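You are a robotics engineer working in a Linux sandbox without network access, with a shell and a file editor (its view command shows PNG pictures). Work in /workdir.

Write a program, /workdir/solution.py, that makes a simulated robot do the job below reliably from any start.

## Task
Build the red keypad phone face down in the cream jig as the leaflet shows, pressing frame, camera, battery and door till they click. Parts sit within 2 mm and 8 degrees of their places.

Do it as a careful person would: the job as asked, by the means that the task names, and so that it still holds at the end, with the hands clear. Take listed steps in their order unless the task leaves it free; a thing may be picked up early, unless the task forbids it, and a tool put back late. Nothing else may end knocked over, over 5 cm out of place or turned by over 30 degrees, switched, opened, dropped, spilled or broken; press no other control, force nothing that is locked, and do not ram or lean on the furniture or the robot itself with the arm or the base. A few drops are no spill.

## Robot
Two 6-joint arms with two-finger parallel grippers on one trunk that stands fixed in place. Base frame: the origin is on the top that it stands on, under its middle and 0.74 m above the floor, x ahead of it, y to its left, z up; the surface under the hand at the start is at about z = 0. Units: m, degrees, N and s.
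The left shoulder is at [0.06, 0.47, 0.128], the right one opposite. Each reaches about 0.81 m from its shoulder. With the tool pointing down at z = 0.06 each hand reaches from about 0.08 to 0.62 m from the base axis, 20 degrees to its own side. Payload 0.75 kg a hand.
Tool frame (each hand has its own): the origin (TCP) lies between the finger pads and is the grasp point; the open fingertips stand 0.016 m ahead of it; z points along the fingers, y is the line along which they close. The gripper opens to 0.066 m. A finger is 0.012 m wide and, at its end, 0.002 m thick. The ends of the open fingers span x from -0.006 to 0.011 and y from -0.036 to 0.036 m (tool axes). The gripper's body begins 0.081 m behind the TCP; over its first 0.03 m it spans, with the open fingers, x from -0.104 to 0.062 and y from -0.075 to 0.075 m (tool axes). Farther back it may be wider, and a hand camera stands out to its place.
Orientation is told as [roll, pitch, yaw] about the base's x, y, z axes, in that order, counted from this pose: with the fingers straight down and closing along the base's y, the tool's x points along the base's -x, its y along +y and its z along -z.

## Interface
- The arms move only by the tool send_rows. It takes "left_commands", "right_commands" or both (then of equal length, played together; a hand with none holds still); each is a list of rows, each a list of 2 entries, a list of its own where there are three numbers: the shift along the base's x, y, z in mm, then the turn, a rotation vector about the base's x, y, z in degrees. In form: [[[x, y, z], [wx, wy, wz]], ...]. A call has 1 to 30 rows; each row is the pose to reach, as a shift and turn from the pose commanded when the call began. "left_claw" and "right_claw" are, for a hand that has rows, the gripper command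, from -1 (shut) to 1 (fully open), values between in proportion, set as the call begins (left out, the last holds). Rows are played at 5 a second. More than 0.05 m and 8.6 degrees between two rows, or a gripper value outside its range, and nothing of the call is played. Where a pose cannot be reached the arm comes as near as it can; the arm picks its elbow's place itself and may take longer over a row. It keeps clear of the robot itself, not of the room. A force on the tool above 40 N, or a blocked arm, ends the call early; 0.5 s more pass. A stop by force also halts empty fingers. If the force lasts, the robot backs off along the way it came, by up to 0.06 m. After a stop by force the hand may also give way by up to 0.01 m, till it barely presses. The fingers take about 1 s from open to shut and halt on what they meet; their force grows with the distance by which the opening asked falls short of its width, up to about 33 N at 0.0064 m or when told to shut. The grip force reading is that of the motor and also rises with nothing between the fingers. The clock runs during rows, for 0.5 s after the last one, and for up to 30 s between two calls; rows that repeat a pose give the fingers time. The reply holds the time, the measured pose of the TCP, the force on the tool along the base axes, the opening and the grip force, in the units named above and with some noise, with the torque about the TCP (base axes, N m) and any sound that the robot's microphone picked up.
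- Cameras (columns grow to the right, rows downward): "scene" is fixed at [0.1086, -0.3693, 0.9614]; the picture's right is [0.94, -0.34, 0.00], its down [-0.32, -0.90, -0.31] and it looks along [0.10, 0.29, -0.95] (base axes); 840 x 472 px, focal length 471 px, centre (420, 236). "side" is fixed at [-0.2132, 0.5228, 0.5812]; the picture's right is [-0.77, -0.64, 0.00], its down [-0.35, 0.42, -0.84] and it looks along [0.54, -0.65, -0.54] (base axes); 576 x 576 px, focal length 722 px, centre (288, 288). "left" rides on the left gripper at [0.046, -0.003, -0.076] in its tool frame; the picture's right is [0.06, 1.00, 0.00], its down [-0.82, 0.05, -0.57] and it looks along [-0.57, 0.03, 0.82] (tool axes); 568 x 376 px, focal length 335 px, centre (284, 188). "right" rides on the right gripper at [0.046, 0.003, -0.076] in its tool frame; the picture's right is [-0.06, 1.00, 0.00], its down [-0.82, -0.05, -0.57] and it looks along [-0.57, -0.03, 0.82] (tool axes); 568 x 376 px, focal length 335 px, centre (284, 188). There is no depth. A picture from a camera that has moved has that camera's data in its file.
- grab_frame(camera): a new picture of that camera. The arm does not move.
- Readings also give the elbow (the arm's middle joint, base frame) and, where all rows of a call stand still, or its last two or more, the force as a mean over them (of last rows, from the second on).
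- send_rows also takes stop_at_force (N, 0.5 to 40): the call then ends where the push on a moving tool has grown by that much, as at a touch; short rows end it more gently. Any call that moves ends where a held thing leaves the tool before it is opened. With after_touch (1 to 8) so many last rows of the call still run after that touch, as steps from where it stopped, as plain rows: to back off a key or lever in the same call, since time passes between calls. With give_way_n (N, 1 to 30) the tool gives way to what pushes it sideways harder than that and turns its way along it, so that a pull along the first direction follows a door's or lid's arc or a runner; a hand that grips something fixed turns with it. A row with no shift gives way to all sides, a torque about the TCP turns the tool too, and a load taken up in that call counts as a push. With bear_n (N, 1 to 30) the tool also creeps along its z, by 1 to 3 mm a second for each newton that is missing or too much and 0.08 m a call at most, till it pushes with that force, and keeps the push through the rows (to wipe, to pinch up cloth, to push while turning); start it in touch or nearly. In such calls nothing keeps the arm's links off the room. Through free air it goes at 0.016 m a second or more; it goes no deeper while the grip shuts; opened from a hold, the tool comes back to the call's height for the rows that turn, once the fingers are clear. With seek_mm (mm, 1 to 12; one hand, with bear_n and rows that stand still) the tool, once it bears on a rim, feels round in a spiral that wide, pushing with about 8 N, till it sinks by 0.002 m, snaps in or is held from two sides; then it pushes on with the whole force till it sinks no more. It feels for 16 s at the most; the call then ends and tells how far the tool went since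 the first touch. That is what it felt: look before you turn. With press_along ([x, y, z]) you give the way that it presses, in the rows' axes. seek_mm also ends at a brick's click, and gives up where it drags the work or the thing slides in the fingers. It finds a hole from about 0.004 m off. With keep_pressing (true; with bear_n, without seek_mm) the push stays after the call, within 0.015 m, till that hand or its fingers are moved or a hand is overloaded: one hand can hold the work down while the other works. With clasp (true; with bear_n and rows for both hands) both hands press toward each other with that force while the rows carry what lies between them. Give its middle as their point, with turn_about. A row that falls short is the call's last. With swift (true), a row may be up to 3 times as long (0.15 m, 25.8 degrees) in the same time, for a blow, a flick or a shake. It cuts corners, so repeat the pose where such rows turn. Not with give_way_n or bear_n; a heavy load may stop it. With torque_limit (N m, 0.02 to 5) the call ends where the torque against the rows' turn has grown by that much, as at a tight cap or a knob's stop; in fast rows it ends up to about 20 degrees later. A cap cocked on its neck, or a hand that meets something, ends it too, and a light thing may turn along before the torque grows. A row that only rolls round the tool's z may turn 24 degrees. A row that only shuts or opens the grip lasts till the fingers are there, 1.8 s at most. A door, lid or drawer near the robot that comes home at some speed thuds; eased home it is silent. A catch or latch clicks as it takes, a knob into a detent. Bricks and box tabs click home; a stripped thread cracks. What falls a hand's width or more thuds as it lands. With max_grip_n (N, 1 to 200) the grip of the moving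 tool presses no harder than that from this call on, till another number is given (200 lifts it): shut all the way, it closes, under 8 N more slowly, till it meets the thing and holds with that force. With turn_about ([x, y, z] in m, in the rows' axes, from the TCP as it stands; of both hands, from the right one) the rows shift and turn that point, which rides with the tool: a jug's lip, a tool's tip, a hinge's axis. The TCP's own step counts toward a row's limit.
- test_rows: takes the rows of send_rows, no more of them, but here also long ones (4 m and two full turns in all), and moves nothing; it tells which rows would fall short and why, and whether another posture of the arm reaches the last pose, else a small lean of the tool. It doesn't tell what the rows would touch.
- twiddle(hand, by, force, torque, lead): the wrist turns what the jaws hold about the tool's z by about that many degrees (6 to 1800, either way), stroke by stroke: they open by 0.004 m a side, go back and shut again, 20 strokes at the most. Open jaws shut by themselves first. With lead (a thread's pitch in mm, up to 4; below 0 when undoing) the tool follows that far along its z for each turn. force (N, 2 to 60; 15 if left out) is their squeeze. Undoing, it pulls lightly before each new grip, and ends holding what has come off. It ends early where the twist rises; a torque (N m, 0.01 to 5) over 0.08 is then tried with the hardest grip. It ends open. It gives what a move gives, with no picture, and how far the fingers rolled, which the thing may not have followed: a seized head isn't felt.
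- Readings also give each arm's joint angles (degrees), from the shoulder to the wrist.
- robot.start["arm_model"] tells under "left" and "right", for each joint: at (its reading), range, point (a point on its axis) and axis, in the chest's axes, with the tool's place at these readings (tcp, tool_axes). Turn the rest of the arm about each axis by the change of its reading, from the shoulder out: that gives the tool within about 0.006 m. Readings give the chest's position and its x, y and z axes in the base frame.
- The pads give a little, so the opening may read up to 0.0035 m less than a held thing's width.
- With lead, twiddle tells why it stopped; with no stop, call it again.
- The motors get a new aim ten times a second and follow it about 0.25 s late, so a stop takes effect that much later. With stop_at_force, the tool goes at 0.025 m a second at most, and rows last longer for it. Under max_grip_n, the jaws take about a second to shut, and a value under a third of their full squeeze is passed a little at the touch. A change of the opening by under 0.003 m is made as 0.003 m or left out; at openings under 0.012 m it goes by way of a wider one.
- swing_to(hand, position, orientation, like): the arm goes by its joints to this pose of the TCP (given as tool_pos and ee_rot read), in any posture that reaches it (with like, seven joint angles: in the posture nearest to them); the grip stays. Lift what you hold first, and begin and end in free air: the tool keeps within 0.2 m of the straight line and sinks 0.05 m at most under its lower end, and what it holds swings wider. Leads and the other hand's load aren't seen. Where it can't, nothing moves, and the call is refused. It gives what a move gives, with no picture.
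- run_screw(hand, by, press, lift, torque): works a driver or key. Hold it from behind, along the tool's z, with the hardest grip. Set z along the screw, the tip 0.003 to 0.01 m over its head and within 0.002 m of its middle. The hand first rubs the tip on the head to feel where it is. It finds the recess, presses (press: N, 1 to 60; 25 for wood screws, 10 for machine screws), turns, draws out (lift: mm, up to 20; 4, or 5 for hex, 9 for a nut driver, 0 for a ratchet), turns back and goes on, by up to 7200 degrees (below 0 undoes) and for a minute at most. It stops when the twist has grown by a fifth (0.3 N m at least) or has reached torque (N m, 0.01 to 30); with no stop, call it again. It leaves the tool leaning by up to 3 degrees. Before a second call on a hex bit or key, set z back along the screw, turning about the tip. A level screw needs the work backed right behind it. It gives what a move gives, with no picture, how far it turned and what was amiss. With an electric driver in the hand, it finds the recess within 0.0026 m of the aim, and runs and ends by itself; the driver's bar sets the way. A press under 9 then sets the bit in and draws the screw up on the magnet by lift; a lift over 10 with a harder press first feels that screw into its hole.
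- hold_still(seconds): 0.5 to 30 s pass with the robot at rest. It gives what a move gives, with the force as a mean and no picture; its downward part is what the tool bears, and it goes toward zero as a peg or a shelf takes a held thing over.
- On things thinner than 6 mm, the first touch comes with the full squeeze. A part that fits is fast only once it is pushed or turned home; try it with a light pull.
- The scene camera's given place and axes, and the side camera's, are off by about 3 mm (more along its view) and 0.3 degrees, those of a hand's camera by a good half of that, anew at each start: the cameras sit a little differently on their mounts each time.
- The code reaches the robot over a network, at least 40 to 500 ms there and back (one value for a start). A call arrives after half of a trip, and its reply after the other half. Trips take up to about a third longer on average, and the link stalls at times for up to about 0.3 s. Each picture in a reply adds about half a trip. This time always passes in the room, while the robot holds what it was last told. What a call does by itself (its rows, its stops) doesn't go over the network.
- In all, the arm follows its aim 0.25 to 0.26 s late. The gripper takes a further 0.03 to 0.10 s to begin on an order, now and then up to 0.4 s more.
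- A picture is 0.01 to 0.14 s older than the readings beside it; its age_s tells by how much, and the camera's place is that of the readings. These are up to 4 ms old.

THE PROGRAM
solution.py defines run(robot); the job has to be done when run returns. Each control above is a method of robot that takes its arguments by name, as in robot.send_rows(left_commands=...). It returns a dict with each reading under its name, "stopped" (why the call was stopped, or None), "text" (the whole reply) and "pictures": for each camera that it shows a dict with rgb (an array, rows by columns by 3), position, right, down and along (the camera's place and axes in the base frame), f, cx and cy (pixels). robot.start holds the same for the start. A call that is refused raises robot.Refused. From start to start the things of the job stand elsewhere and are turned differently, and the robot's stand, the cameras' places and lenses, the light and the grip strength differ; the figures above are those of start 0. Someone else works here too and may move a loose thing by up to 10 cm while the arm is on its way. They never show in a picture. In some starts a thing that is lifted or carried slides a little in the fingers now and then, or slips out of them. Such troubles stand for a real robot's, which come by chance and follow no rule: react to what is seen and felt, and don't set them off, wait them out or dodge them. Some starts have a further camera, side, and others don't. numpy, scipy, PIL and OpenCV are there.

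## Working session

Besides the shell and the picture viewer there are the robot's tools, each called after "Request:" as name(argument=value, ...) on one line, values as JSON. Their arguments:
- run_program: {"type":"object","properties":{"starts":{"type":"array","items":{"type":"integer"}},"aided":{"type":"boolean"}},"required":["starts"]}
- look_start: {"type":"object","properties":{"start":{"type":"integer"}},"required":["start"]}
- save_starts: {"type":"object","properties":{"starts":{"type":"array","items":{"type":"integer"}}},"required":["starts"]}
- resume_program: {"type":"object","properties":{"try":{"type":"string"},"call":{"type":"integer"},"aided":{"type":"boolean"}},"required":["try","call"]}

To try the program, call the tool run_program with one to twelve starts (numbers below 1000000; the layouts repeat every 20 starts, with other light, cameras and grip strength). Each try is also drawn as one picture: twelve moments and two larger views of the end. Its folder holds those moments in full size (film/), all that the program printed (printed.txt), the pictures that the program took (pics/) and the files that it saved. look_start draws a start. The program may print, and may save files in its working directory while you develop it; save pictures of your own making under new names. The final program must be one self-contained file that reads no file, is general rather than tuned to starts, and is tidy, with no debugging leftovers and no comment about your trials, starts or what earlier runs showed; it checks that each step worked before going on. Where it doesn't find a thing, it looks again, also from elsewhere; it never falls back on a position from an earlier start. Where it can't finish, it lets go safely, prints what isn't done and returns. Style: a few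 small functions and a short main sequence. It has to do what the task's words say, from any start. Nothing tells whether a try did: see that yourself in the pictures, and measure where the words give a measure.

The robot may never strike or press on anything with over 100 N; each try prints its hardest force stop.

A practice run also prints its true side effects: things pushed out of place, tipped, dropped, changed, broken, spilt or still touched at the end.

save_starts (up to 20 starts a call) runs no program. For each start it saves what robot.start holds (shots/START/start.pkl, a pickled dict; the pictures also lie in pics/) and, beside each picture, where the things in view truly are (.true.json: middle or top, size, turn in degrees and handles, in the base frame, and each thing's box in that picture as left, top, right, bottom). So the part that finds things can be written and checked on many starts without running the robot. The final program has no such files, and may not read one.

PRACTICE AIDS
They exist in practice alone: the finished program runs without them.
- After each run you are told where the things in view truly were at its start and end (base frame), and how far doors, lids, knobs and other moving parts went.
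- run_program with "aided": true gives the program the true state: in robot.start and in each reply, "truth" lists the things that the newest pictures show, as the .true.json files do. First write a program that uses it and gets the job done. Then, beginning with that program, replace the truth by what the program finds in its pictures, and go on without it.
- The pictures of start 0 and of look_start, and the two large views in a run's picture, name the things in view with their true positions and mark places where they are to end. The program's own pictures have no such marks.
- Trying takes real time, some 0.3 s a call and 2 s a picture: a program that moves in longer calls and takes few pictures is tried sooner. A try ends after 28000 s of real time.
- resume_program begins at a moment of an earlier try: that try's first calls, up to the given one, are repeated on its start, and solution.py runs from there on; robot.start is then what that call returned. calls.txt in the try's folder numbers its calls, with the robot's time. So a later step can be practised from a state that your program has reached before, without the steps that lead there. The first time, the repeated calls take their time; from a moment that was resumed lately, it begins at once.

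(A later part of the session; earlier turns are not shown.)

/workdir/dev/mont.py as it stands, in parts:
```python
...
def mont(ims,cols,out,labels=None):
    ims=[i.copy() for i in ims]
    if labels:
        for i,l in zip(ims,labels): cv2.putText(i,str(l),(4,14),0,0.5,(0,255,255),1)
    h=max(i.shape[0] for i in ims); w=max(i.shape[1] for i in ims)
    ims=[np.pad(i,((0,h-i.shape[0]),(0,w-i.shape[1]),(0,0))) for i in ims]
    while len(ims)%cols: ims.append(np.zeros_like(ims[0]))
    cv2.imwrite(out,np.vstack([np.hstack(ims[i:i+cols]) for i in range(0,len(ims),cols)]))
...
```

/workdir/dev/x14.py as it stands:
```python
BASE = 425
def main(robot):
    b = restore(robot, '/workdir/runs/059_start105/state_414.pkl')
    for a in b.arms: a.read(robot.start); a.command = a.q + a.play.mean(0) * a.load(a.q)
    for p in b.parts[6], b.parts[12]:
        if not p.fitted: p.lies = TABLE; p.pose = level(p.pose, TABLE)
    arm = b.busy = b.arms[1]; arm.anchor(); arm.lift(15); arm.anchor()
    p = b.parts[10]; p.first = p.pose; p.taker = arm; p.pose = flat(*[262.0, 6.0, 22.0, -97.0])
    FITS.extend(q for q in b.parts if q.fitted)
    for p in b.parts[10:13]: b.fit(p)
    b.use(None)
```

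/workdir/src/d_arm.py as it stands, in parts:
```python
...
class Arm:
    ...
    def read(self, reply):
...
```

```bash
cd /workdir; head -c 1500 runs/063_start234/calls.txt; echo; wc runs/063_start234/calls.txt; ls runs/063_start234/pics | grep png | tr '\n' ' ' | head -c 3000; cat dev/mk.py; ls dev
```

```text
1 3.0 s send_rows
2 3.7 s swing_to
3 5.9 s send_rows
4 6.7 s swing_to
5 6.7 s grab_frame
6 17.1 s send_rows
7 17.2 s grab_frame
8 20.1 s send_rows
9 20.1 s grab_frame
10 24.4 s send_rows
11 24.5 s grab_frame
12 27.4 s send_rows
13 27.4 s grab_frame
14 29.8 s send_rows
15 29.8 s grab_frame
16 32.6 s send_rows
17 32.6 s grab_frame
18 35.0 s send_rows
19 35.0 s grab_frame
20 39.6 s send_rows
21 39.7 s grab_frame
22 46.6 s send_rows
23 48.0 s send_rows
24 48.0 s grab_frame
25 53.1 s send_rows
26 53.1 s grab_frame
27 57.4 s send_rows
28 58.1 s swing_to
29 61.5 s send_rows
30 61.6 s grab_frame
31 64.4 s send_rows
32 64.5 s grab_frame
33 68.8 s send_rows
34 68.8 s grab_frame
35 71.7 s send_rows
36 71.8 s grab_frame
37 73.9 s send_rows
38 74.0 s grab_frame
39 76.7 s send_rows
40 76.8 s grab_frame
41 79.1 s send_rows
42 79.2 s grab_frame
43 83.8 s send_rows
44 83.8 s grab_frame
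45 90.7 s send_rows
46 92.1 s send_rows
47 92.1 s grab_frame
48 97.0 s send_rows
49 97.0 s grab_frame
50 99.9 s send_rows
51 100.0 s grab_frame
52 103.3 s send_rows
53 104.0 s swing_to
54 104.1 s grab_frame
55 106.8 s send_rows
56 108.2 s send_rows
57 109.8 s send_rows
58 110.9 s send_rows
59 113.7 s send_rows
60 113.7 s grab_frame
61 115.4 s send_rows
62 116.7 s send_rows
63 118.1 s send_rows
64 119.5 s send_rows
65 120.8 s send_rows
66 122.2 s send_rows
67 123.5 s send_rows
68 124.9 s send_rows
69 124.9 s grab_frame
70 126.4 s send_rows
71 126.4 s grab_frame
72 127.7 s send_rows
73 129.7 s send_rows
74 130.6 
 2539 10156 59313 runs/063_start234/calls.txt
000_left.png 000_right.png 000_scene.png 000_side.png 006_scene.png 009_right.png 011_right.png 014_right.png 016_right.png 019_right.png 021_right.png 024_right.png 026_right.png 030_right.png 033_right.png 038_left.png 041_left.png 043_left.png 046_left.png 048_left.png 050_left.png 053_left.png 056_left.png 060_left.png 063_left.png 065_left.png 069_left.png 076_left.png 087_left.png 089_left.png 094_left.png 1000_left.png 1003_left.png 1005_left.png 1007_left.png 1010_left.png 1012_left.png 1015_left.png 1018_left.png 1020_left.png 1023_left.png 1025_left.png 1050_left.png 1054_left.png 1055_left.png 106_left.png 1070_left.png 1073_left.png 1074_left.png 1085_left.png 108_left.png 1092_left.png 1096_left.png 1108_left.png 1111_left.png 1113_left.png 1115_left.png 1118_left.png 1119_left.png 112_left.png 1133_left.png 1136_left.png 1138_left.png 1197_left.png 1200_left.png 1201_left.png 120_left.png 1210_left.png 1216_left.png 1220_left.png 1231_left.png 1234_left.png 1236_left.png 1240_right.png 1244_left.png 1248_right.png 1251_right.png 1253_right.png 1255_right.png 1258_scene.png 1260_left.png 1264_right.png 1267_right.png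 1269_right.png 1271_right.png 1275_left.png 1279_right.png 1283_left.png 1285_left.png 1288_left.png 1290_left.png 1293_left.png 1295_left.png 1298_left.png 1299_left.png 1337_left.png 1340_left.png 1342_left.png 1346_left.png 1348_left.png 1350_left.png 1352_left.png 1355_left.png 1357_left.png 1360_left.png 1362_left.png 1365_left.png 1369_left.png 1372_left.png 1374_left.png 1377_left.png 137_left.png 1380_left.png 1383_left.png 1386_scene.png 1388_left.png 1390_left.png 1393_left.png 1395_left.png 1398_left.png 1400_left.png 1403_left.png 1405_left.png 1408_left.png 1410_left.png 1413_left.png 1415_left.png 1417_left.png 1419_left.png 1423_left.png 1425_left.png 1428_left.png 142_left.png 1430_left.png 1433_left.png 1435_left.png 1461_left.png 1464_left.png 1466_left.png 1469_left.png 146_left.png 1471_left.png 1474_left.png 1476_left.png 1478_left.png 1481_left.png 1483_left.png 1485_left.png 1488_left.png 1490_left.png 1493_left.png 1495_left.png 1498_left.png 1501_scene.png 1503_left.png 1505_left.png 1508_left.png 1510_left.png 1513_left.png 1516_left.png 1519_left.png 1521_left.png 1524_left.png 1526_left.png 1528_left.png 1530_left.png 1532_left.png 1534_left.png 1536_left.png 1539_left.png 1541_left.png 1544_left.png 1546_left.png 1548_left.png 1551_left.png 1553_left.png 1556_left.png 1558_left.png 1561_left.png 1563_left.png 1568_right.png 1572_left.png 1575_left.png 1577_left.png 1580_left.png 1582_left.png 1585_left.png 1587_left.png 1589_left.png 158_left.png 1591_left.png 1595_right.png 1598_right.png 1600_right.png 1602_right.png 1604_right.png 1606_right.png 1608_right.png 160_left.png 1611_right.png 1613_right.png 1615_right.png 1617_right.png 1620_right.png 1621_right.png 163_left.png 1659_right.png 1662_right.png 1664_right.png 1706_right.png 1709_right.png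 1710_right.png 1719_right.png 1722_right.pimport sys,lib
s=lib.build()
if sys.argv[1:]!=['final']:
    s+=open('/workdir/dev/hooks.py').read()+(open(sys.argv[1]).read() if sys.argv[1:] else '')
open('/workdir/solution.py','w').write(s);compile(s,'s','exec');print(len(s.split('\n')),'lines')
D.pkl
Ts.pkl
a.png
b.png
b1.py
b2.py
b3.py
base0.py
base1.py
cal.pkl
calcam.py
door_views.pkl
ed.py
f1.py
f2.py
final_a.py
gba.pkl
gba.py
h1.py
hooks.py
hous.pkl
judge.py
k1.py
kin.py
lg.sh
lg2.sh
lg3.sh
lib.py
m1.py
m2.py
m3.py
m4.py
m5.py
m6.py
mk.py
mont.py
n1.py
n2.py
n3.py
n4.py
n5.py
n6.py
n7.py
o1.py
o2.py
o3.py
o4.py
o5.py
o6.py
o7.py
o8.py
o9.py
off.py
p1.py
p2.py
q1.py
q10.py
q11.py
q12.py
q13.py
q14.py
q15.py
q16.py
q17.py
q2.py
q3.py
q4.py
q5.py
q6.py
q7.py
q8.py
q9.py
r1.py
r10.py
r11.py
r12.py
r2.py
r3.py
r4.py
r5.py
r6.py
r7.py
r8.py
r9.py
rs.py
s1.py
sheet.py
sheet0.png
sheet1.png
sheet2.png
sheet3.png
st1.py
st2.py
st3.py
stats.py
sum.sh
t1.py
t2.py
t3.py
t4.py
t5.py
t6.py
t7.py
t8.py
t9.py
top.py
tops.png
u1.py
u2.py
u3.py
u4.py
u5.py
u6.py
u7.py
u8.py
u9.py
v1.py
v2.py
v3.py
v4.py
v5.py
v6.py
vis.py
x1.py
x10.py
x11.py
x12.py
x13.py
x14.py
x2.py
x3.py
x4.py
x5.py
x6.py
x7.py
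x8.py
x9.py
y1.py
y2.py
```

```bash
cd /workdir; cat dev/mont.py; cat dev/x2.py | head -60; cat dev/rs.py | head -60; python - <<'E'
import glob,re,json,os
fs=sorted(glob.glob('runs/063_start234/pics/*.png'),key=lambda f:int(os.path.basename(f).split('_')[0]))
print([os.path.basename(f)[:-4] for f in fs if 180<int(os.path.basename(f).split('_')[0])<760])
print(open(fs[40][:-4]+'.json').read())
E
```

```text
import pickle,cv2,numpy as np,sys
def load(run): return pickle.load(open(f'/workdir/runs/{run}/log.pkl','rb'))
def mont(ims,cols,out,labels=None):
    ims=[i.copy() for i in ims]
    if labels:
        for i,l in zip(ims,labels): cv2.putText(i,str(l),(4,14),0,0.5,(0,255,255),1)
    h=max(i.shape[0] for i in ims); w=max(i.shape[1] for i in ims)
    ims=[np.pad(i,((0,h-i.shape[0]),(0,w-i.shape[1]),(0,0))) for i in ims]
    while len(ims)%cols: ims.append(np.zeros_like(ims[0]))
    cv2.imwrite(out,np.vstack([np.hstack(ims[i:i+cols]) for i in range(0,len(ims),cols)]))
def im(x): return x[2]['pictures'][x[1]]['rgb'][:,:,::-1].copy()
if __name__=='__main__':
    L=load(sys.argv[1]); idx=eval(sys.argv[2])
    mont([im(L[i]) for i in idx],3,'/workdir/dev/a.png',[f'{i} {L[i][0]}' for i in idx])
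VERB = 1
_cal = calibrate
after(Bench, 'survey', lambda r, n0, s: print('survey', [p.name for p in s.parts if p.pose is None]))
"""python rs.py RUN CALL PARTINDEX SIDE x y z yaw [nparts] -> builds a resume solution"""
import sys,glob,subprocess
run,call,k,side=sys.argv[1],int(sys.argv[2]),int(sys.argv[3]),sys.argv[4];P=[float(x) for x in sys.argv[5:9]];n=int(sys.argv[9]) if sys.argv[9:] else 1
fs=sorted(int(f.split('_')[-1][:-4]) for f in glob.glob(f'/workdir/runs/{run}/state_*.pkl'));st=max(f for f in fs if f<=call)
open('x14.py','w').write(f'''BASE = {call}
def main(robot):
    b = restore(robot, '/workdir/runs/{run}/state_{st}.pkl')
    for a in b.arms: a.read(robot.start); a.command = a.q + a.play.mean(0) * a.load(a.q)
    for p in b.parts[6], b.parts[12]:
        if not p.fitted: p.lies = TABLE; p.pose = level(p.pose, TABLE)
    arm = b.busy = b.arms[{int(side=='right')}]; arm.anchor(); arm.lift(15); arm.anchor()
    p = b.parts[{k}]; p.first = p.pose; p.taker = arm; p.pose = flat(*{P})
    FITS.extend(q for q in b.parts if q.fitted)
    for p in b.parts[{k}:{k+n}]: b.fit(p)
    b.use(None)
''')
subprocess.run(['python','mk.py','x14.py'])
['188_left', '194_left', '198_left', '209_left', '214_right', '217_right', '226_right', '243_right', '248_right', '258_right', '277_right', '290_right', '311_right', '319_right', '339_right', '341_right', '345_right', '346_right', '362_right', '370_right', '375_right', '391_right', '393_right', '396_right', '397_right', '437_right', '439_right', '442_right', '467_right', '470_right', '471_right', '484_right', '487_right', '514_right', '545_right', '547_right', '550_right', '551_right', '589_right', '593_right', '613_right', '615_right', '618_right', '619_right', '641_right', '644_right', '672_right', '675_right', '676_right', '698_right',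 '718_right', '730_right', '753_right']
{"position": [0.3288, 0.2959, 0.1283], "right": [0.999, -0.0383, -0.0238], "down": [-0.0155, -0.7868, 0.617], "along": [-0.0423, -0.6161, -0.7865], "f": 334.8, "cx": 284.0, "cy": 188.0, "age_s": 0.029}
```

```bash
cd /workdir/dev; cat > mm.py <<'E'
import sys,cv2,numpy as np
from mont import mont
run=sys.argv[1]; names=sys.argv[2:]
import glob
ims=[cv2.imread(glob.glob(f'/workdir/runs/{run}/pics/{int(n):03d}_*.png')[0]) for n in names]
mont(ims,3,'/workdir/dev/a.png',names)
E
python mm.py 063_start234 214 217 226 243 248 258 277 290 311 319 339 341; sed -n '195,345p' ../runs/063_start234/calls.txt | awk '{printf "%s:%s%s ", $1,$2,substr($4,1,2)}'
```

```text
195:311.2se 196:312.6se 197:314.0se 198:315.3se 199:316.7se 200:318.0se 201:319.4se 202:320.8se 203:322.1se 204:323.4se 205:324.8se 206:326.2se 207:327.5se 208:327.6gr 209:329.0se 210:331.0se 211:332.1se 212:333.5se 213:333.5gr 214:338.5se 215:339.5se 216:341.2se 217:342.6se 218:344.4se 219:346.1se 220:348.1se 221:349.7se 222:349.7gr 223:354.5se 224:355.5se 225:357.8se 226:359.2se 227:360.6se 228:361.9se 229:363.3se 230:364.6se 231:366.4se 232:367.3se 233:368.3se 234:369.3se 235:370.2se 236:371.2se 237:372.9se 238:374.9se 239:376.4se 240:376.5gr 241:381.3se 242:382.3se 243:383.8se 244:385.2se 245:386.6se 246:387.9se 247:389.7se 248:391.4se 249:393.4se 250:394.4se 251:396.3se 252:396.4gr 253:401.0se 254:401.9se 255:403.7se 256:405.1se 257:406.4se 258:407.8se 259:409.1se 260:410.5se 261:412.2se 262:413.3se 263:414.5se 264:415.5se 265:416.4se 266:417.4se 267:419.2se 268:421.1se 269:422.1se 270:424.2se 271:424.2gr 272:429.0se 273:430.0se 274:432.6se 275:434.3se 276:436.1se 277:438.1se 278:439.6se 279:439.6gr 280:444.3se 281:445.2se 282:447.8se 283:449.6se 284:450.5se 285:451.5se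 286:452.4se 287:453.4se 288:454.3se 289:455.3se 290:456.2se 291:457.2se 292:458.1se 293:459.1se 294:460.9se 295:462.8se 296:463.8se 297:465.8se 298:465.9gr 299:469.2se 300:469.2gr 301:473.0se 302:473.7sw 303:473.8gr 304:474.2gr 305:475.5se 306:477.6se 307:479.0se 308:480.4se 309:481.7se 310:483.1se 311:484.4se 312:485.8se 313:487.1se 314:488.5se 315:489.8se 316:491.2se 317:492.6se 318:494.1se 319:496.1se 320:496.1gr 321:498.0se 322:499.3se 323:500.7se 324:502.1se 325:503.4se 326:504.8se 327:504.8gr 328:506.3se 329:508.2se 330:509.8se 331:511.1se 332:511.2gr 333:516.0se 334:517.0se 335:518.5se 336:519.9se 337:521.6se 338:522.6se 339:523.6se 340:524.5se 341:525.5se 342:526.4se 343:527.4se 344:529.1se 345:531.1se 
```

View /workdir/dev/a.png

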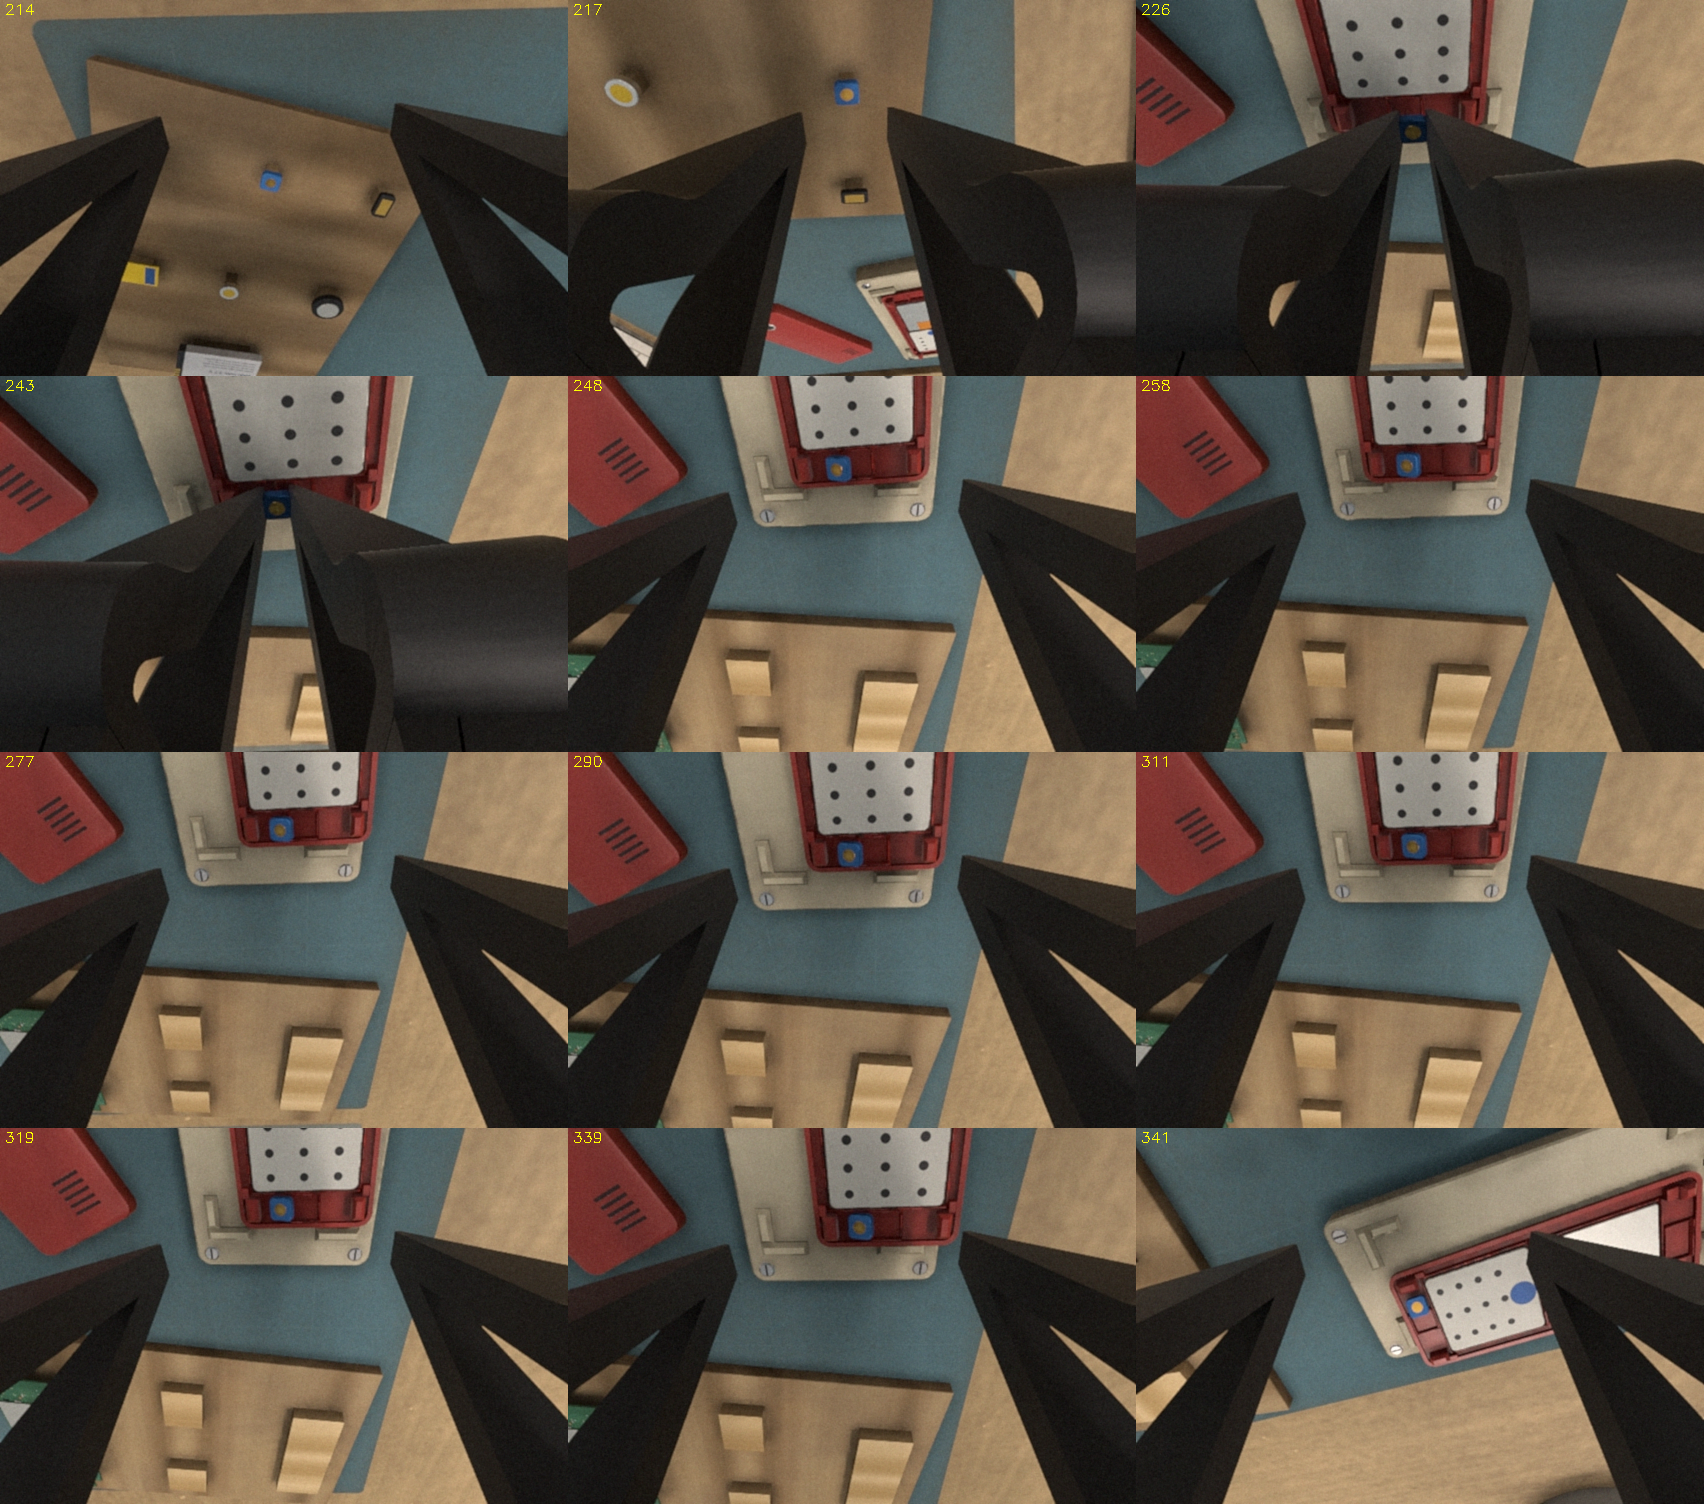

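```bash
cd /workdir/dev; python - <<'E'
import cv2,numpy as np,glob,json
from mont import mont
ims=[];L=[]
for n in (209,226,243,248):
    f=glob.glob(f'/workdir/runs/063_start234/pics/{n:03d}_*.png')[0]
    im=cv2.imread(f); print(n,open(f[:-4]+'.json').read())
    im=(255*(im/255.)**.7).astype('uint8')
    ims.append(cv2.resize(im[0:220,130:440],None,fx=2.7,fy=2.7,interpolation=cv2.INTER_CUBIC));L.append(n)
mont(ims,2,'a.png',L)
E
sed -n '165,215p' ../runs/063_start234/calls.txt | awk '{printf "%s:%s%s ", $1,$2,substr($4,1,2)}'; ls ../runs/063_start234/film; cat hooks.py
```

```text
209 {"position": [0.2561, 0.0777, 0.1344], "right": [0.9951, 0.0871, -0.0461], "down": [0.0974, -0.7955, 0.598], "along": [0.0154, -0.5996, -0.8001], "f": 334.8, "cx": 284.0, "cy": 188.0, "age_s": 0.044}
226 {"position": [0.2579, 0.0002, 0.1083], "right": [-0.9975, 0.0699, -0.0032], "down": [0.0506, 0.753, 0.6561], "along": [0.0483, 0.6544, -0.7546], "f": 334.8, "cx": 284.0, "cy": 188.0, "age_s": 0.048}
243 {"position": [0.2604, -0.0001, 0.1024], "right": [-0.9974, 0.0719, 0.0039], "down": [0.0567, 0.7496, 0.6594], "along": [0.0444, 0.658, -0.7517], "f": 334.8, "cx": 284.0, "cy": 188.0, "age_s": 0.024}
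248 {"position": [0.2584, 0.0164, 0.1346], "right": [-0.9974, 0.0713, -0.0158], "down": [0.0522, 0.847, 0.529], "along": [0.0511, 0.5268, -0.8485], "f": 334.8, "cx": 284.0, "cy": 188.0, "age_s": 0.043}
165:263.7se 166:264.8se 167:264.9gr 168:269.7se 169:270.9se 170:272.4se 171:273.8se 172:275.1se 173:276.9se 174:278.8se 175:280.5se 176:282.1se 177:282.1gr 178:286.1se 179:286.9sw 180:289.4se 181:289.5gr 182:292.8se 183:293.5sw 184:293.6gr 185:296.5se 186:297.9se 187:299.2se 188:300.6se 189:302.5se 190:303.7se 191:306.7se 192:306.7gr 193:308.5se 194:309.9se 195:311.2se 196:312.6se 197:314.0se 198:315.3se 199:316.7se 200:318.0se 201:319.4se 202:320.8se 203:322.1se 204:323.4se 205:324.8se 206:326.2se 207:327.5se 208:327.6gr 209:329.0se 210:331.0se 211:332.1se 212:333.5se 213:333.5gr 214:338.5se 215:339.5se 00_0s.png
01_77s.png
02_204s.png
03_402s.png
04_755s.png
05_1035s.png
06_1579s.png
07_2097s.png
08_2464s.png
09_2882s.png
10_3553s.png
11_4134s.png


# ======== dev hooks
import pickle, time, os, traceback
np.set_printoptions(precision=2, suppress=True, linewidth=200)
NM={'display':'display module','keymat':'rubber keymat','circuit board':'keypad circuit board','camera':'camera module','SIM card':'sim card','battery':'keypad battery'}
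class Spy:
    def __init__(s, robot):
        s.r, s.start, s.Refused, s.n, s.truth, s.t = robot, robot.start, robot.Refused, BASE, {}, 0
        s.f = open('calls.pkl', 'wb'); pickle.dump(('start', {}, robot.start), s.f)
    def __getattr__(s, name):
        def call(**kw):
            try: r = getattr(s.r, name)(**kw)
            except s.Refused as e:
                s.n += 1; print('   REFUSED', name, e); pickle.dump((name, kw, None), s.f); raise
            s.n += 1; s.last = r; s.t = r.get('t', s.t); pickle.dump((name, kw, r), s.f); s.f.flush()
            for t in r.get('truth') or []: s.truth[t['name']] = t
            extra = [l for l in r['text'].split('\n') if not l.startswith(('t:', 'left', 'right', 'chest', 'stops so far')) and l.strip()]
            if name != 'grab_frame' and (extra or r['stopped']): print('   ! #%d' % s.n, name, r['stopped'], extra)
            return r
        return call
SPY = None; VIEWS = []; VERB = 1
def p6(T): return np.r_[T[:3, 3], Rotation.from_matrix(T[:3, :3]).as_euler('xyz', degrees=True)]
def tr(name):
    t = SPY.truth.get(NM.get(name, name))
    return t and np.r_[np.array(t['centre'][:2]) * 1000, np.array(t['foot_top_z']) * 1000, t['yaw'], t['tilt']].round(1)
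def after(owner, name, fn):
    old = owner[name] if isinstance(owner, dict) else getattr(owner, name)
    def new(*a, **k):
        n0 = SPY.n; r = old(*a, **k); fn(r, n0, *a, **k); return r
    if isinstance(owner, dict): owner[name] = new
    else: setattr(owner, name, new)
LAST = [0, 0]; SIGHTS = []
def _s(r, n0, s, view, edges, guess, *a, **k):
    LAST[:] = s, guess; SIGHTS.append(s)
    if VERB > 1: print('     sight n%d score %.2f shown %.2f' % (len(edges), s.score, s.shown), local_gap(s.pose, guess))
after(Sighting, '__init__', _s)
after(Arm, 'settle', lambda r, n0, s, goal, *a, **k: VERB and print('   settle %s %d calls' % (r, SPY.n - n0), local_gap(s.hand, goal)))
INH = [None]
after(globals(), 'in_hand', lambda r, n0, *a: INH.__setitem__(0, r))
SEAT = [None]
after(Bench, 'seat', lambda r, n0, *a: SEAT.__setitem__(0, r))
after(Bench, 'aim', lambda r, n0, s, p: VERB and print('   aim #%d' % SPY.n, '%.2f' % INH[0].score, 'hold', p6(s.held), 'on seat', local_gap(s.busy.hand @ s.held, SEAT[0]), 'base', p6(p.base.built)[[0, 1, 5]], 'true', tr(p.name)))
after(Arm, 'look', lambda r, n0, s: VIEWS.append((SPY.n - BASE, s.side, s.q.copy(), s.opening, r.pose)))
after(globals(), 'calibrate', lambda r, n0, arm, jig: print('cal', arm.side, arm.error, p6(arm.jig), 't', SPY.t))
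after(Bench, 'locate', lambda r, n0, s, p: print(' located #%d' % SPY.n, p.name, s.busy.side, p6(p.pose)[[0, 1, 2, 5]], 'true', tr(p.name)))
after(Bench, 'pick', lambda r, n0, s, p: print(' picked #%d' % SPY.n, 'width %.1f' % s.busy.opening, 'force', s.busy.reply[s.busy.side + '_grasp_force'], 'hold', p6(s.held)))
after(globals(), 'recognise', lambda r, n0, v, p, *a, **k: VERB and print('   rec #%d' % SPY.n, p.name, r and '%.2f' % r.score, r and p6(r.pose)))
after(Bench, 'inspect', lambda r, n0, s, p: print(' inspect #%d' % SPY.n, 'miss %.2f' % r[1], ' '.join('%.2f' % x.score for x in SIGHTS[-2:]), p6(p.offset)[[0, 1, 5]], 'true', tr(p.name)))
after(Bench, 'press', lambda r, n0, s, p, *a: print(' press #%d' % SPY.n, 'height %.2f' % r, 'F', FORCE[-2]))
after(globals(), 'triangulate', lambda r, n0, *a: VERB and print('   tri %.2f' % r[1], p6(r[0])))
FORCE = []; FITS = []
after(Arm, 'bear', lambda r, n0, s, q, f, *a, **k: FORCE.append(-f[2]))
def _f(r, n0, s, p):
    if p in FITS: return print("RECHECK #%d" % SPY.n, p.name)
    FITS.append(p); print('FIT #%d t%.0f' % (SPY.n, SPY.t), p.name); save(s)
after(Bench, 'fit', _f)
def save(b):
    r = b.robot; b.robot = None
    for a in b.arms: a.robot = None
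    import io
    st = dict(arms=[dict(a.__dict__) for a in b.arms], busy=b.busy and b.busy.side, plates=b.plates, takers=[t.taker and t.taker.side for t in b.parts], firsts=[t.first for t in b.parts], things=[(t.pose, t.built if t.fitted or not t.base else None) for t in [b.jig] + b.parts])
    pickle.dump(st, open('state_%d.pkl' % (SPY.n), 'wb')); b.robot = r
    for a in b.arms: a.robot = r
def restore(robot, path):
    st = pickle.load(open(path, 'rb')); b = Bench.__new__(Bench); b.robot = robot; b.jig, b.parts = kit(); b.held = b.taken = None; b.missed = False; b.arms = []; b.plates = st.get('plates', [])
    for t, T in zip(b.parts, st.get('firsts', [])): t.first = T
    for d in st['arms']:
        a = Arm.__new__(Arm); a.__dict__.update(d); a.robot = robot; a.clicks = 0; a.error = np.r_[a.error, 0, 0][:16]; b.arms.append(a)
    for t, s in zip(b.parts, st.get('takers', [])): t.taker = {a.side: a for a in b.arms}.get(s)
    b.busy = {a.side: a for a in b.arms}.get(st['busy'])
    for t, (T, B) in zip([b.jig] + b.parts, st['things']):
        t.pose = T
        if t.base and B is not None: t.fitted, t.offset = True, level(inv(t.base.built @ t.seat) @ B, 0)
    return b
BASE = 0; final_run = run; main = None
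def run(robot):
    global SPY
    SPY = Spy(robot); t0 = time.time()
    try: (main or final_run)(SPY)
    except Exception: print(traceback.format_exc()[-1200:])
    pickle.dump(VIEWS, open('views.pkl', 'wb')); print('calls', SPY.n, 'sim', SPY.t, 'real %.0f' % (time.time() - t0), 'cpu %.0f' % time.process_time(), 'fitted', len(FITS), ' ' * 3000)

def orbit(b, arm, places, stances, dist=128):
    b.use(arm)
    for place in places:
        for st in stances:
            goal = arm.vantage(carry(arm.jig, place), dist, *st)
            goal = raised(goal, max(0, 36 - goal[2, 3]))
            if arm.joints(goal) is not None and not arm.intrusion(goal): arm.travel(goal, OPEN); arm.look()
_drag = Arm.drag
def drag(s, way, sink):
    H = s.hand; old = s.bear; log = []
    def b(*a, **k): old(*a, **k); log.append(gap(s.hand, H)[:3])
    s.bear = b
    try: return _drag(s, way, sink)
    finally: del s.bear; print('   drag', way, len(log), log[-1])
Arm.drag = drag
after(Bench,'shove',lambda r,n0,s,p,*a: print(' shoved #%d'%SPY.n,p.name,p6(p.pose)[[0,1,2,5]]))
```

View /workdir/dev/a.png

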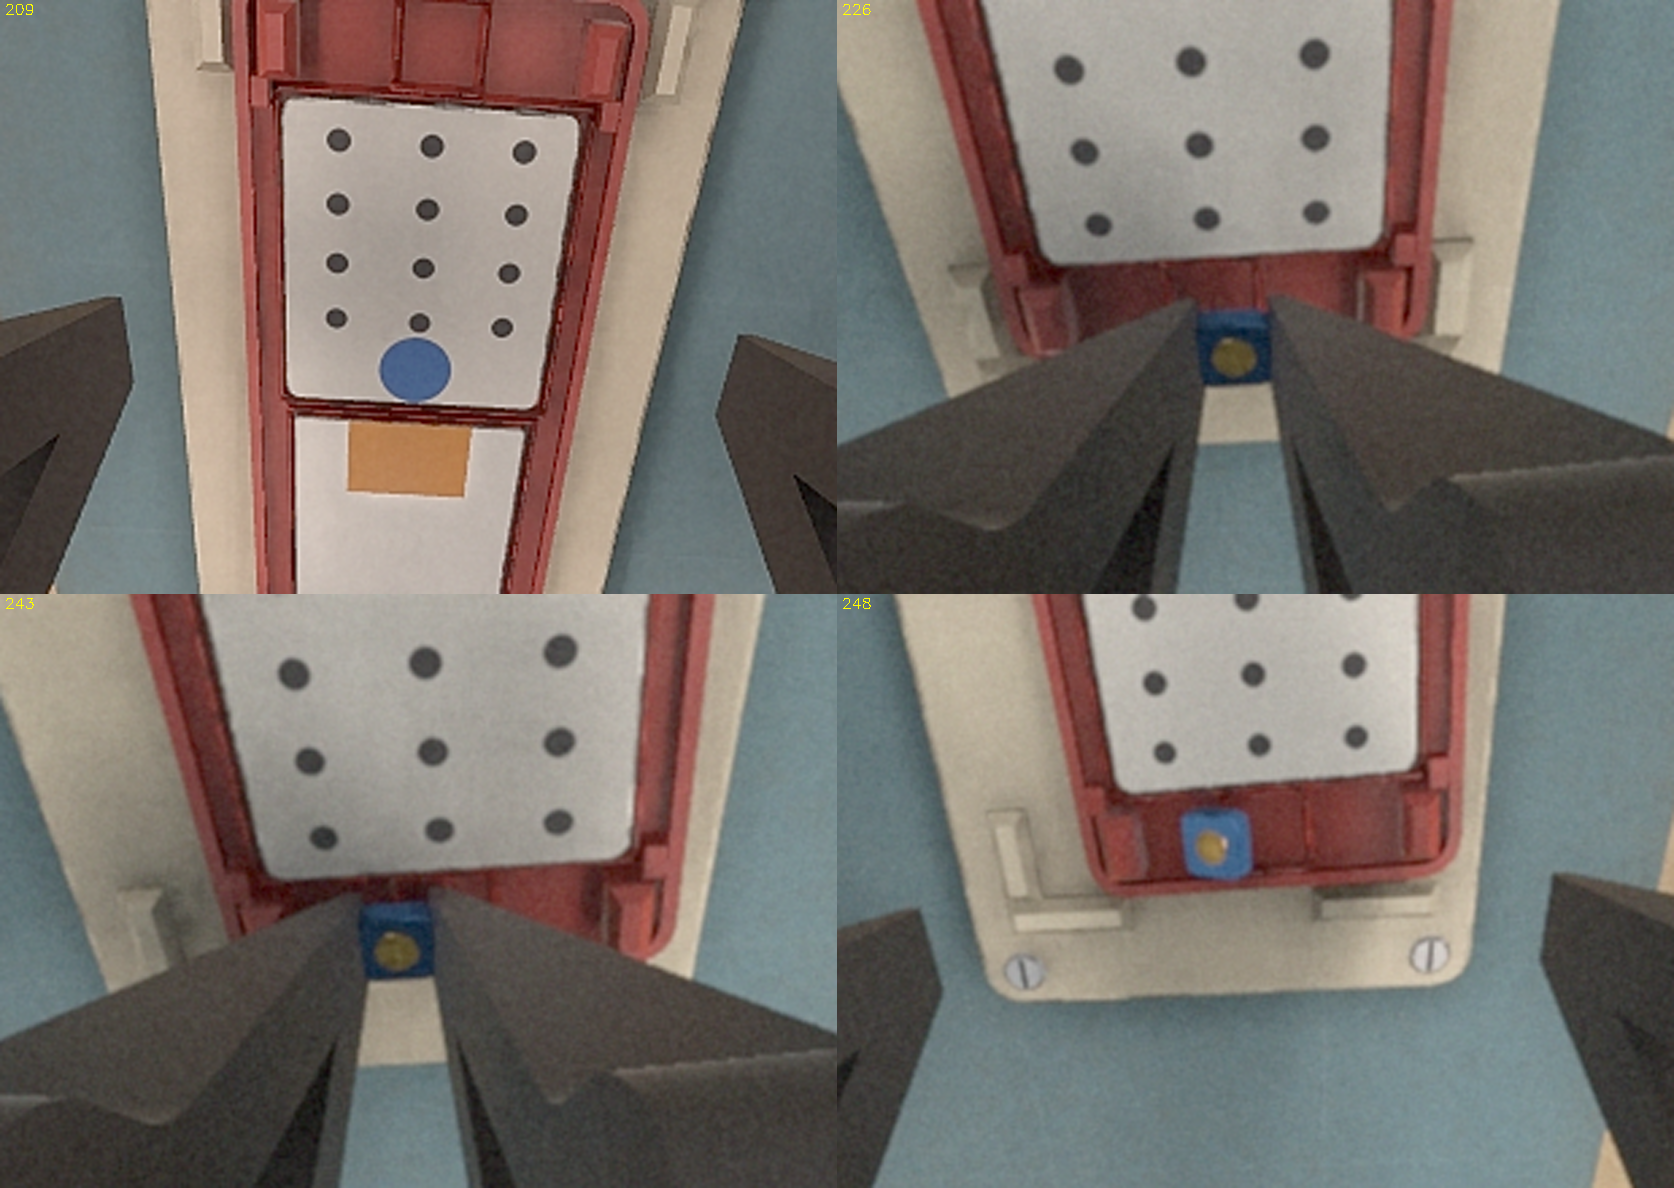

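```bash
cd /workdir; cat > solution.py <<'E'
def run(robot):
    s = robot.start
    print({k: s[k] for k in s if k.startswith('right') or k in ('t', 'stopped')})
    r = robot.grab_frame(camera='right')
    for t in r.get('truth') or []:
        if t['name'] in ('front housing', 'microphone', 'rubber keymat'):
            print(t['name'], t['centre'], t['foot_top_z'], t['yaw'], t['tilt'])
E
```

```text
(no output)
```

Request:
resume_program(try="063_start234", call=195, aided=true)

```text
start 234: the program ran to its end; ended at 311 s after 1 calls; force stops 0; side effects: kp mic is still touched; picture: runs/064_start234/film.png
truly, at the start (base frame, m): front housing middle [0.244, 0.222, 0.02], turned -97.0 degrees; rubber keymat middle [0.327, 0.249, 0.018], turned -97.0 degrees; display module middle [0.317, 0.173, 0.018], turned -97.0 degrees; earpiece middle [0.268, -0.142, 0.018], turned -106.0 degrees; microphone middle [0.254, -0.19, 0.018], turned -106.0 degrees; keypad circuit board middle [0.401, 0.202, 0.017], turned -97.0 degrees; loudspeaker middle [0.339, -0.162, 0.018], turned -106.0 degrees; vibration motor middle [0.324, -0.215, 0.018], turned -106.0 degrees; sim card middle [0.31, -0.263, 0.016], turned -106.0 degrees; middle frame middle [0.127, -0.154, 0.005], turned 99.0 degrees; camera module middle [0.241, -0.238, 0.019], turned -106.0 degrees; keypad battery middle [0.4, -0.232, 0.019], turned -106.0 degrees; battery door middle [0.364, 0.023, 0.004], turned -65.0 degrees; housing parts rest middle [0.324, 0.212, 0.008], turned -97.0 degrees; small parts rest middle [0.333, -0.212, 0.008], turned -106.0 degrees; keypad phone leaflet middle [0.605, 0.081, 0.133], turned -93.0 degrees
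truly, at the end (base frame, m): front housing middle [0.26, 0.01, 0.016], turned -90.0 degrees; rubber keymat middle [0.259, 0.033, 0.015], turned -90.0 degrees; display module middle [0.259, -0.011, 0.015], turned -90.0 degrees; earpiece middle [0.268, -0.142, 0.018], turned -106.0 degrees; microphone middle [0.26, 0.058, 0.023], turned -90.0 degrees; keypad circuit board middle [0.401, 0.202, 0.017], turned -97.0 degrees; loudspeaker middle [0.339, -0.162, 0.018], turned -106.0 degrees; vibration motor middle [0.324, -0.215, 0.018], turned -106.0 degrees; sim card middle [0.31, -0.263, 0.016], turned -106.0 degrees; middle frame middle [0.127, -0.154, 0.005], turned 99.0 degrees; camera module middle [0.241, -0.238, 0.019], turned -106.0 degrees; keypad battery middle [0.4, -0.232, 0.019], turned -106.0 degrees; battery door middle [0.364, 0.023, 0.004], turned -65.0 degrees; housing parts rest middle [0.324, 0.212, 0.008], turned -97.0 degrees; charge indicator middle [0.235, 0.365, 0.014], turned -90.0 degrees; torch module middle [0.29, 0.365, 0.014], turned -90.0 degrees
{'stopped': None, 't': 311.2, 'right_tool_pos': [0.2648, 0.0536, 0.0345], 'right_ee_rot': [-0.3, -6.0, 89.6], 'right_wrist_force': [-1.8, -4.8, -2.0], 'right_ft_torque': [0.03, -0.03, 0.06], 'right_gripper_width': 0.0072, 'right_grasp_force': 18.1, 'right_joint angles': [67.9, 43.8, 0.0, 59.6, 2.1, 70.9, -22.3], 'right_elbow': [0.154, -0.2379, 0.3031], "right joints allow a turn about the tool's z of": [190.0, -150.0]}
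front housing [0.26, 0.01, 0.016] [0.012, 0.019] -90.0 0
rubber keymat [0.259, 0.033, 0.015] [0.013, 0.016] -90.0 0
microphone [0.26, 0.058, 0.023] [0.021, 0.024] -90.0 0
```

Request:
resume_program(try="063_start234", call=201, aided=true)

```text
start 234: the program ran to its end; ended at 319 s after 1 calls; force stops 0; side effects: kp front is still touched; kp mic is still touched; picture: runs/065_start234/film.png
truly, at the start (base frame, m): front housing middle [0.244, 0.222, 0.02], turned -97.0 degrees; rubber keymat middle [0.327, 0.249, 0.018], turned -97.0 degrees; display module middle [0.317, 0.173, 0.018], turned -97.0 degrees; earpiece middle [0.268, -0.142, 0.018], turned -106.0 degrees; microphone middle [0.254, -0.19, 0.018], turned -106.0 degrees; keypad circuit board middle [0.401, 0.202, 0.017], turned -97.0 degrees; loudspeaker middle [0.339, -0.162, 0.018], turned -106.0 degrees; vibration motor middle [0.324, -0.215, 0.018], turned -106.0 degrees; sim card middle [0.31, -0.263, 0.016], turned -106.0 degrees; middle frame middle [0.127, -0.154, 0.005], turned 99.0 degrees; camera module middle [0.241, -0.238, 0.019], turned -106.0 degrees; keypad battery middle [0.4, -0.232, 0.019], turned -106.0 degrees; battery door middle [0.364, 0.023, 0.004], turned -65.0 degrees; housing parts rest middle [0.324, 0.212, 0.008], turned -97.0 degrees; small parts rest middle [0.333, -0.212, 0.008], turned -106.0 degrees; keypad phone leaflet middle [0.605, 0.081, 0.133], turned -93.0 degrees
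truly, at the end (base frame, m): front housing middle [0.257, 0.009, 0.017], turned -89.0 degrees; rubber keymat middle [0.256, 0.032, 0.017], turned -89.0 degrees; display module middle [0.258, -0.012, 0.016], turned -89.0 degrees; earpiece middle [0.268, -0.142, 0.018], turned -106.0 degrees; microphone middle [0.259, 0.059, 0.019], turned -90.0 degrees; keypad circuit board middle [0.401, 0.202, 0.017], turned -97.0 degrees; loudspeaker middle [0.339, -0.162, 0.018], turned -106.0 degrees; sim card middle [0.31, -0.263, 0.016], turned -106.0 degrees; middle frame middle [0.127, -0.154, 0.005], turned 99.0 degrees; camera module middle [0.241, -0.238, 0.019], turned -106.0 degrees; keypad battery middle [0.4, -0.232, 0.019], turned -106.0 degrees; battery door middle [0.364, 0.023, 0.004], turned -65.0 degrees; housing parts rest middle [0.324, 0.212, 0.008], turned -97.0 degrees; charge indicator middle [0.235, 0.365, 0.014], turned -90.0 degrees; torch module middle [0.29, 0.365, 0.014], turned -90.0 degrees; spring plate middle [0.24, 0.46, 0.018], turned -90.0 degrees
{'stopped': None, 't': 319.4, 'right_tool_pos': [0.2639, 0.0542, 0.0309], 'right_ee_rot': [-0.3, -6.4, 89.3], 'right_wrist_force': [0.0, 0.8, -1.3], 'right_ft_torque': [-0.03, 0.03, -0.02], 'right_gripper_width': 0.0072, 'right_grasp_force': 18.1, 'right_joint angles': [68.0, 43.8, 0.0, 60.4, 2.2, 69.8, -22.0], 'right_elbow': [0.154, -0.2379, 0.3031], "right joints allow a turn about the tool's z of": [190.0, -150.0]}
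front housing [0.257, 0.009, 0.017] [0.012, 0.023] -89.0 4
rubber keymat [0.256, 0.032, 0.017] [0.014, 0.019] -89.0 4
microphone [0.259, 0.059, 0.019] [0.017, 0.021] -90.0 0
```

```bash
cd /workdir; cp dev/final_a.py solution.py
```

```text
(no output)
```

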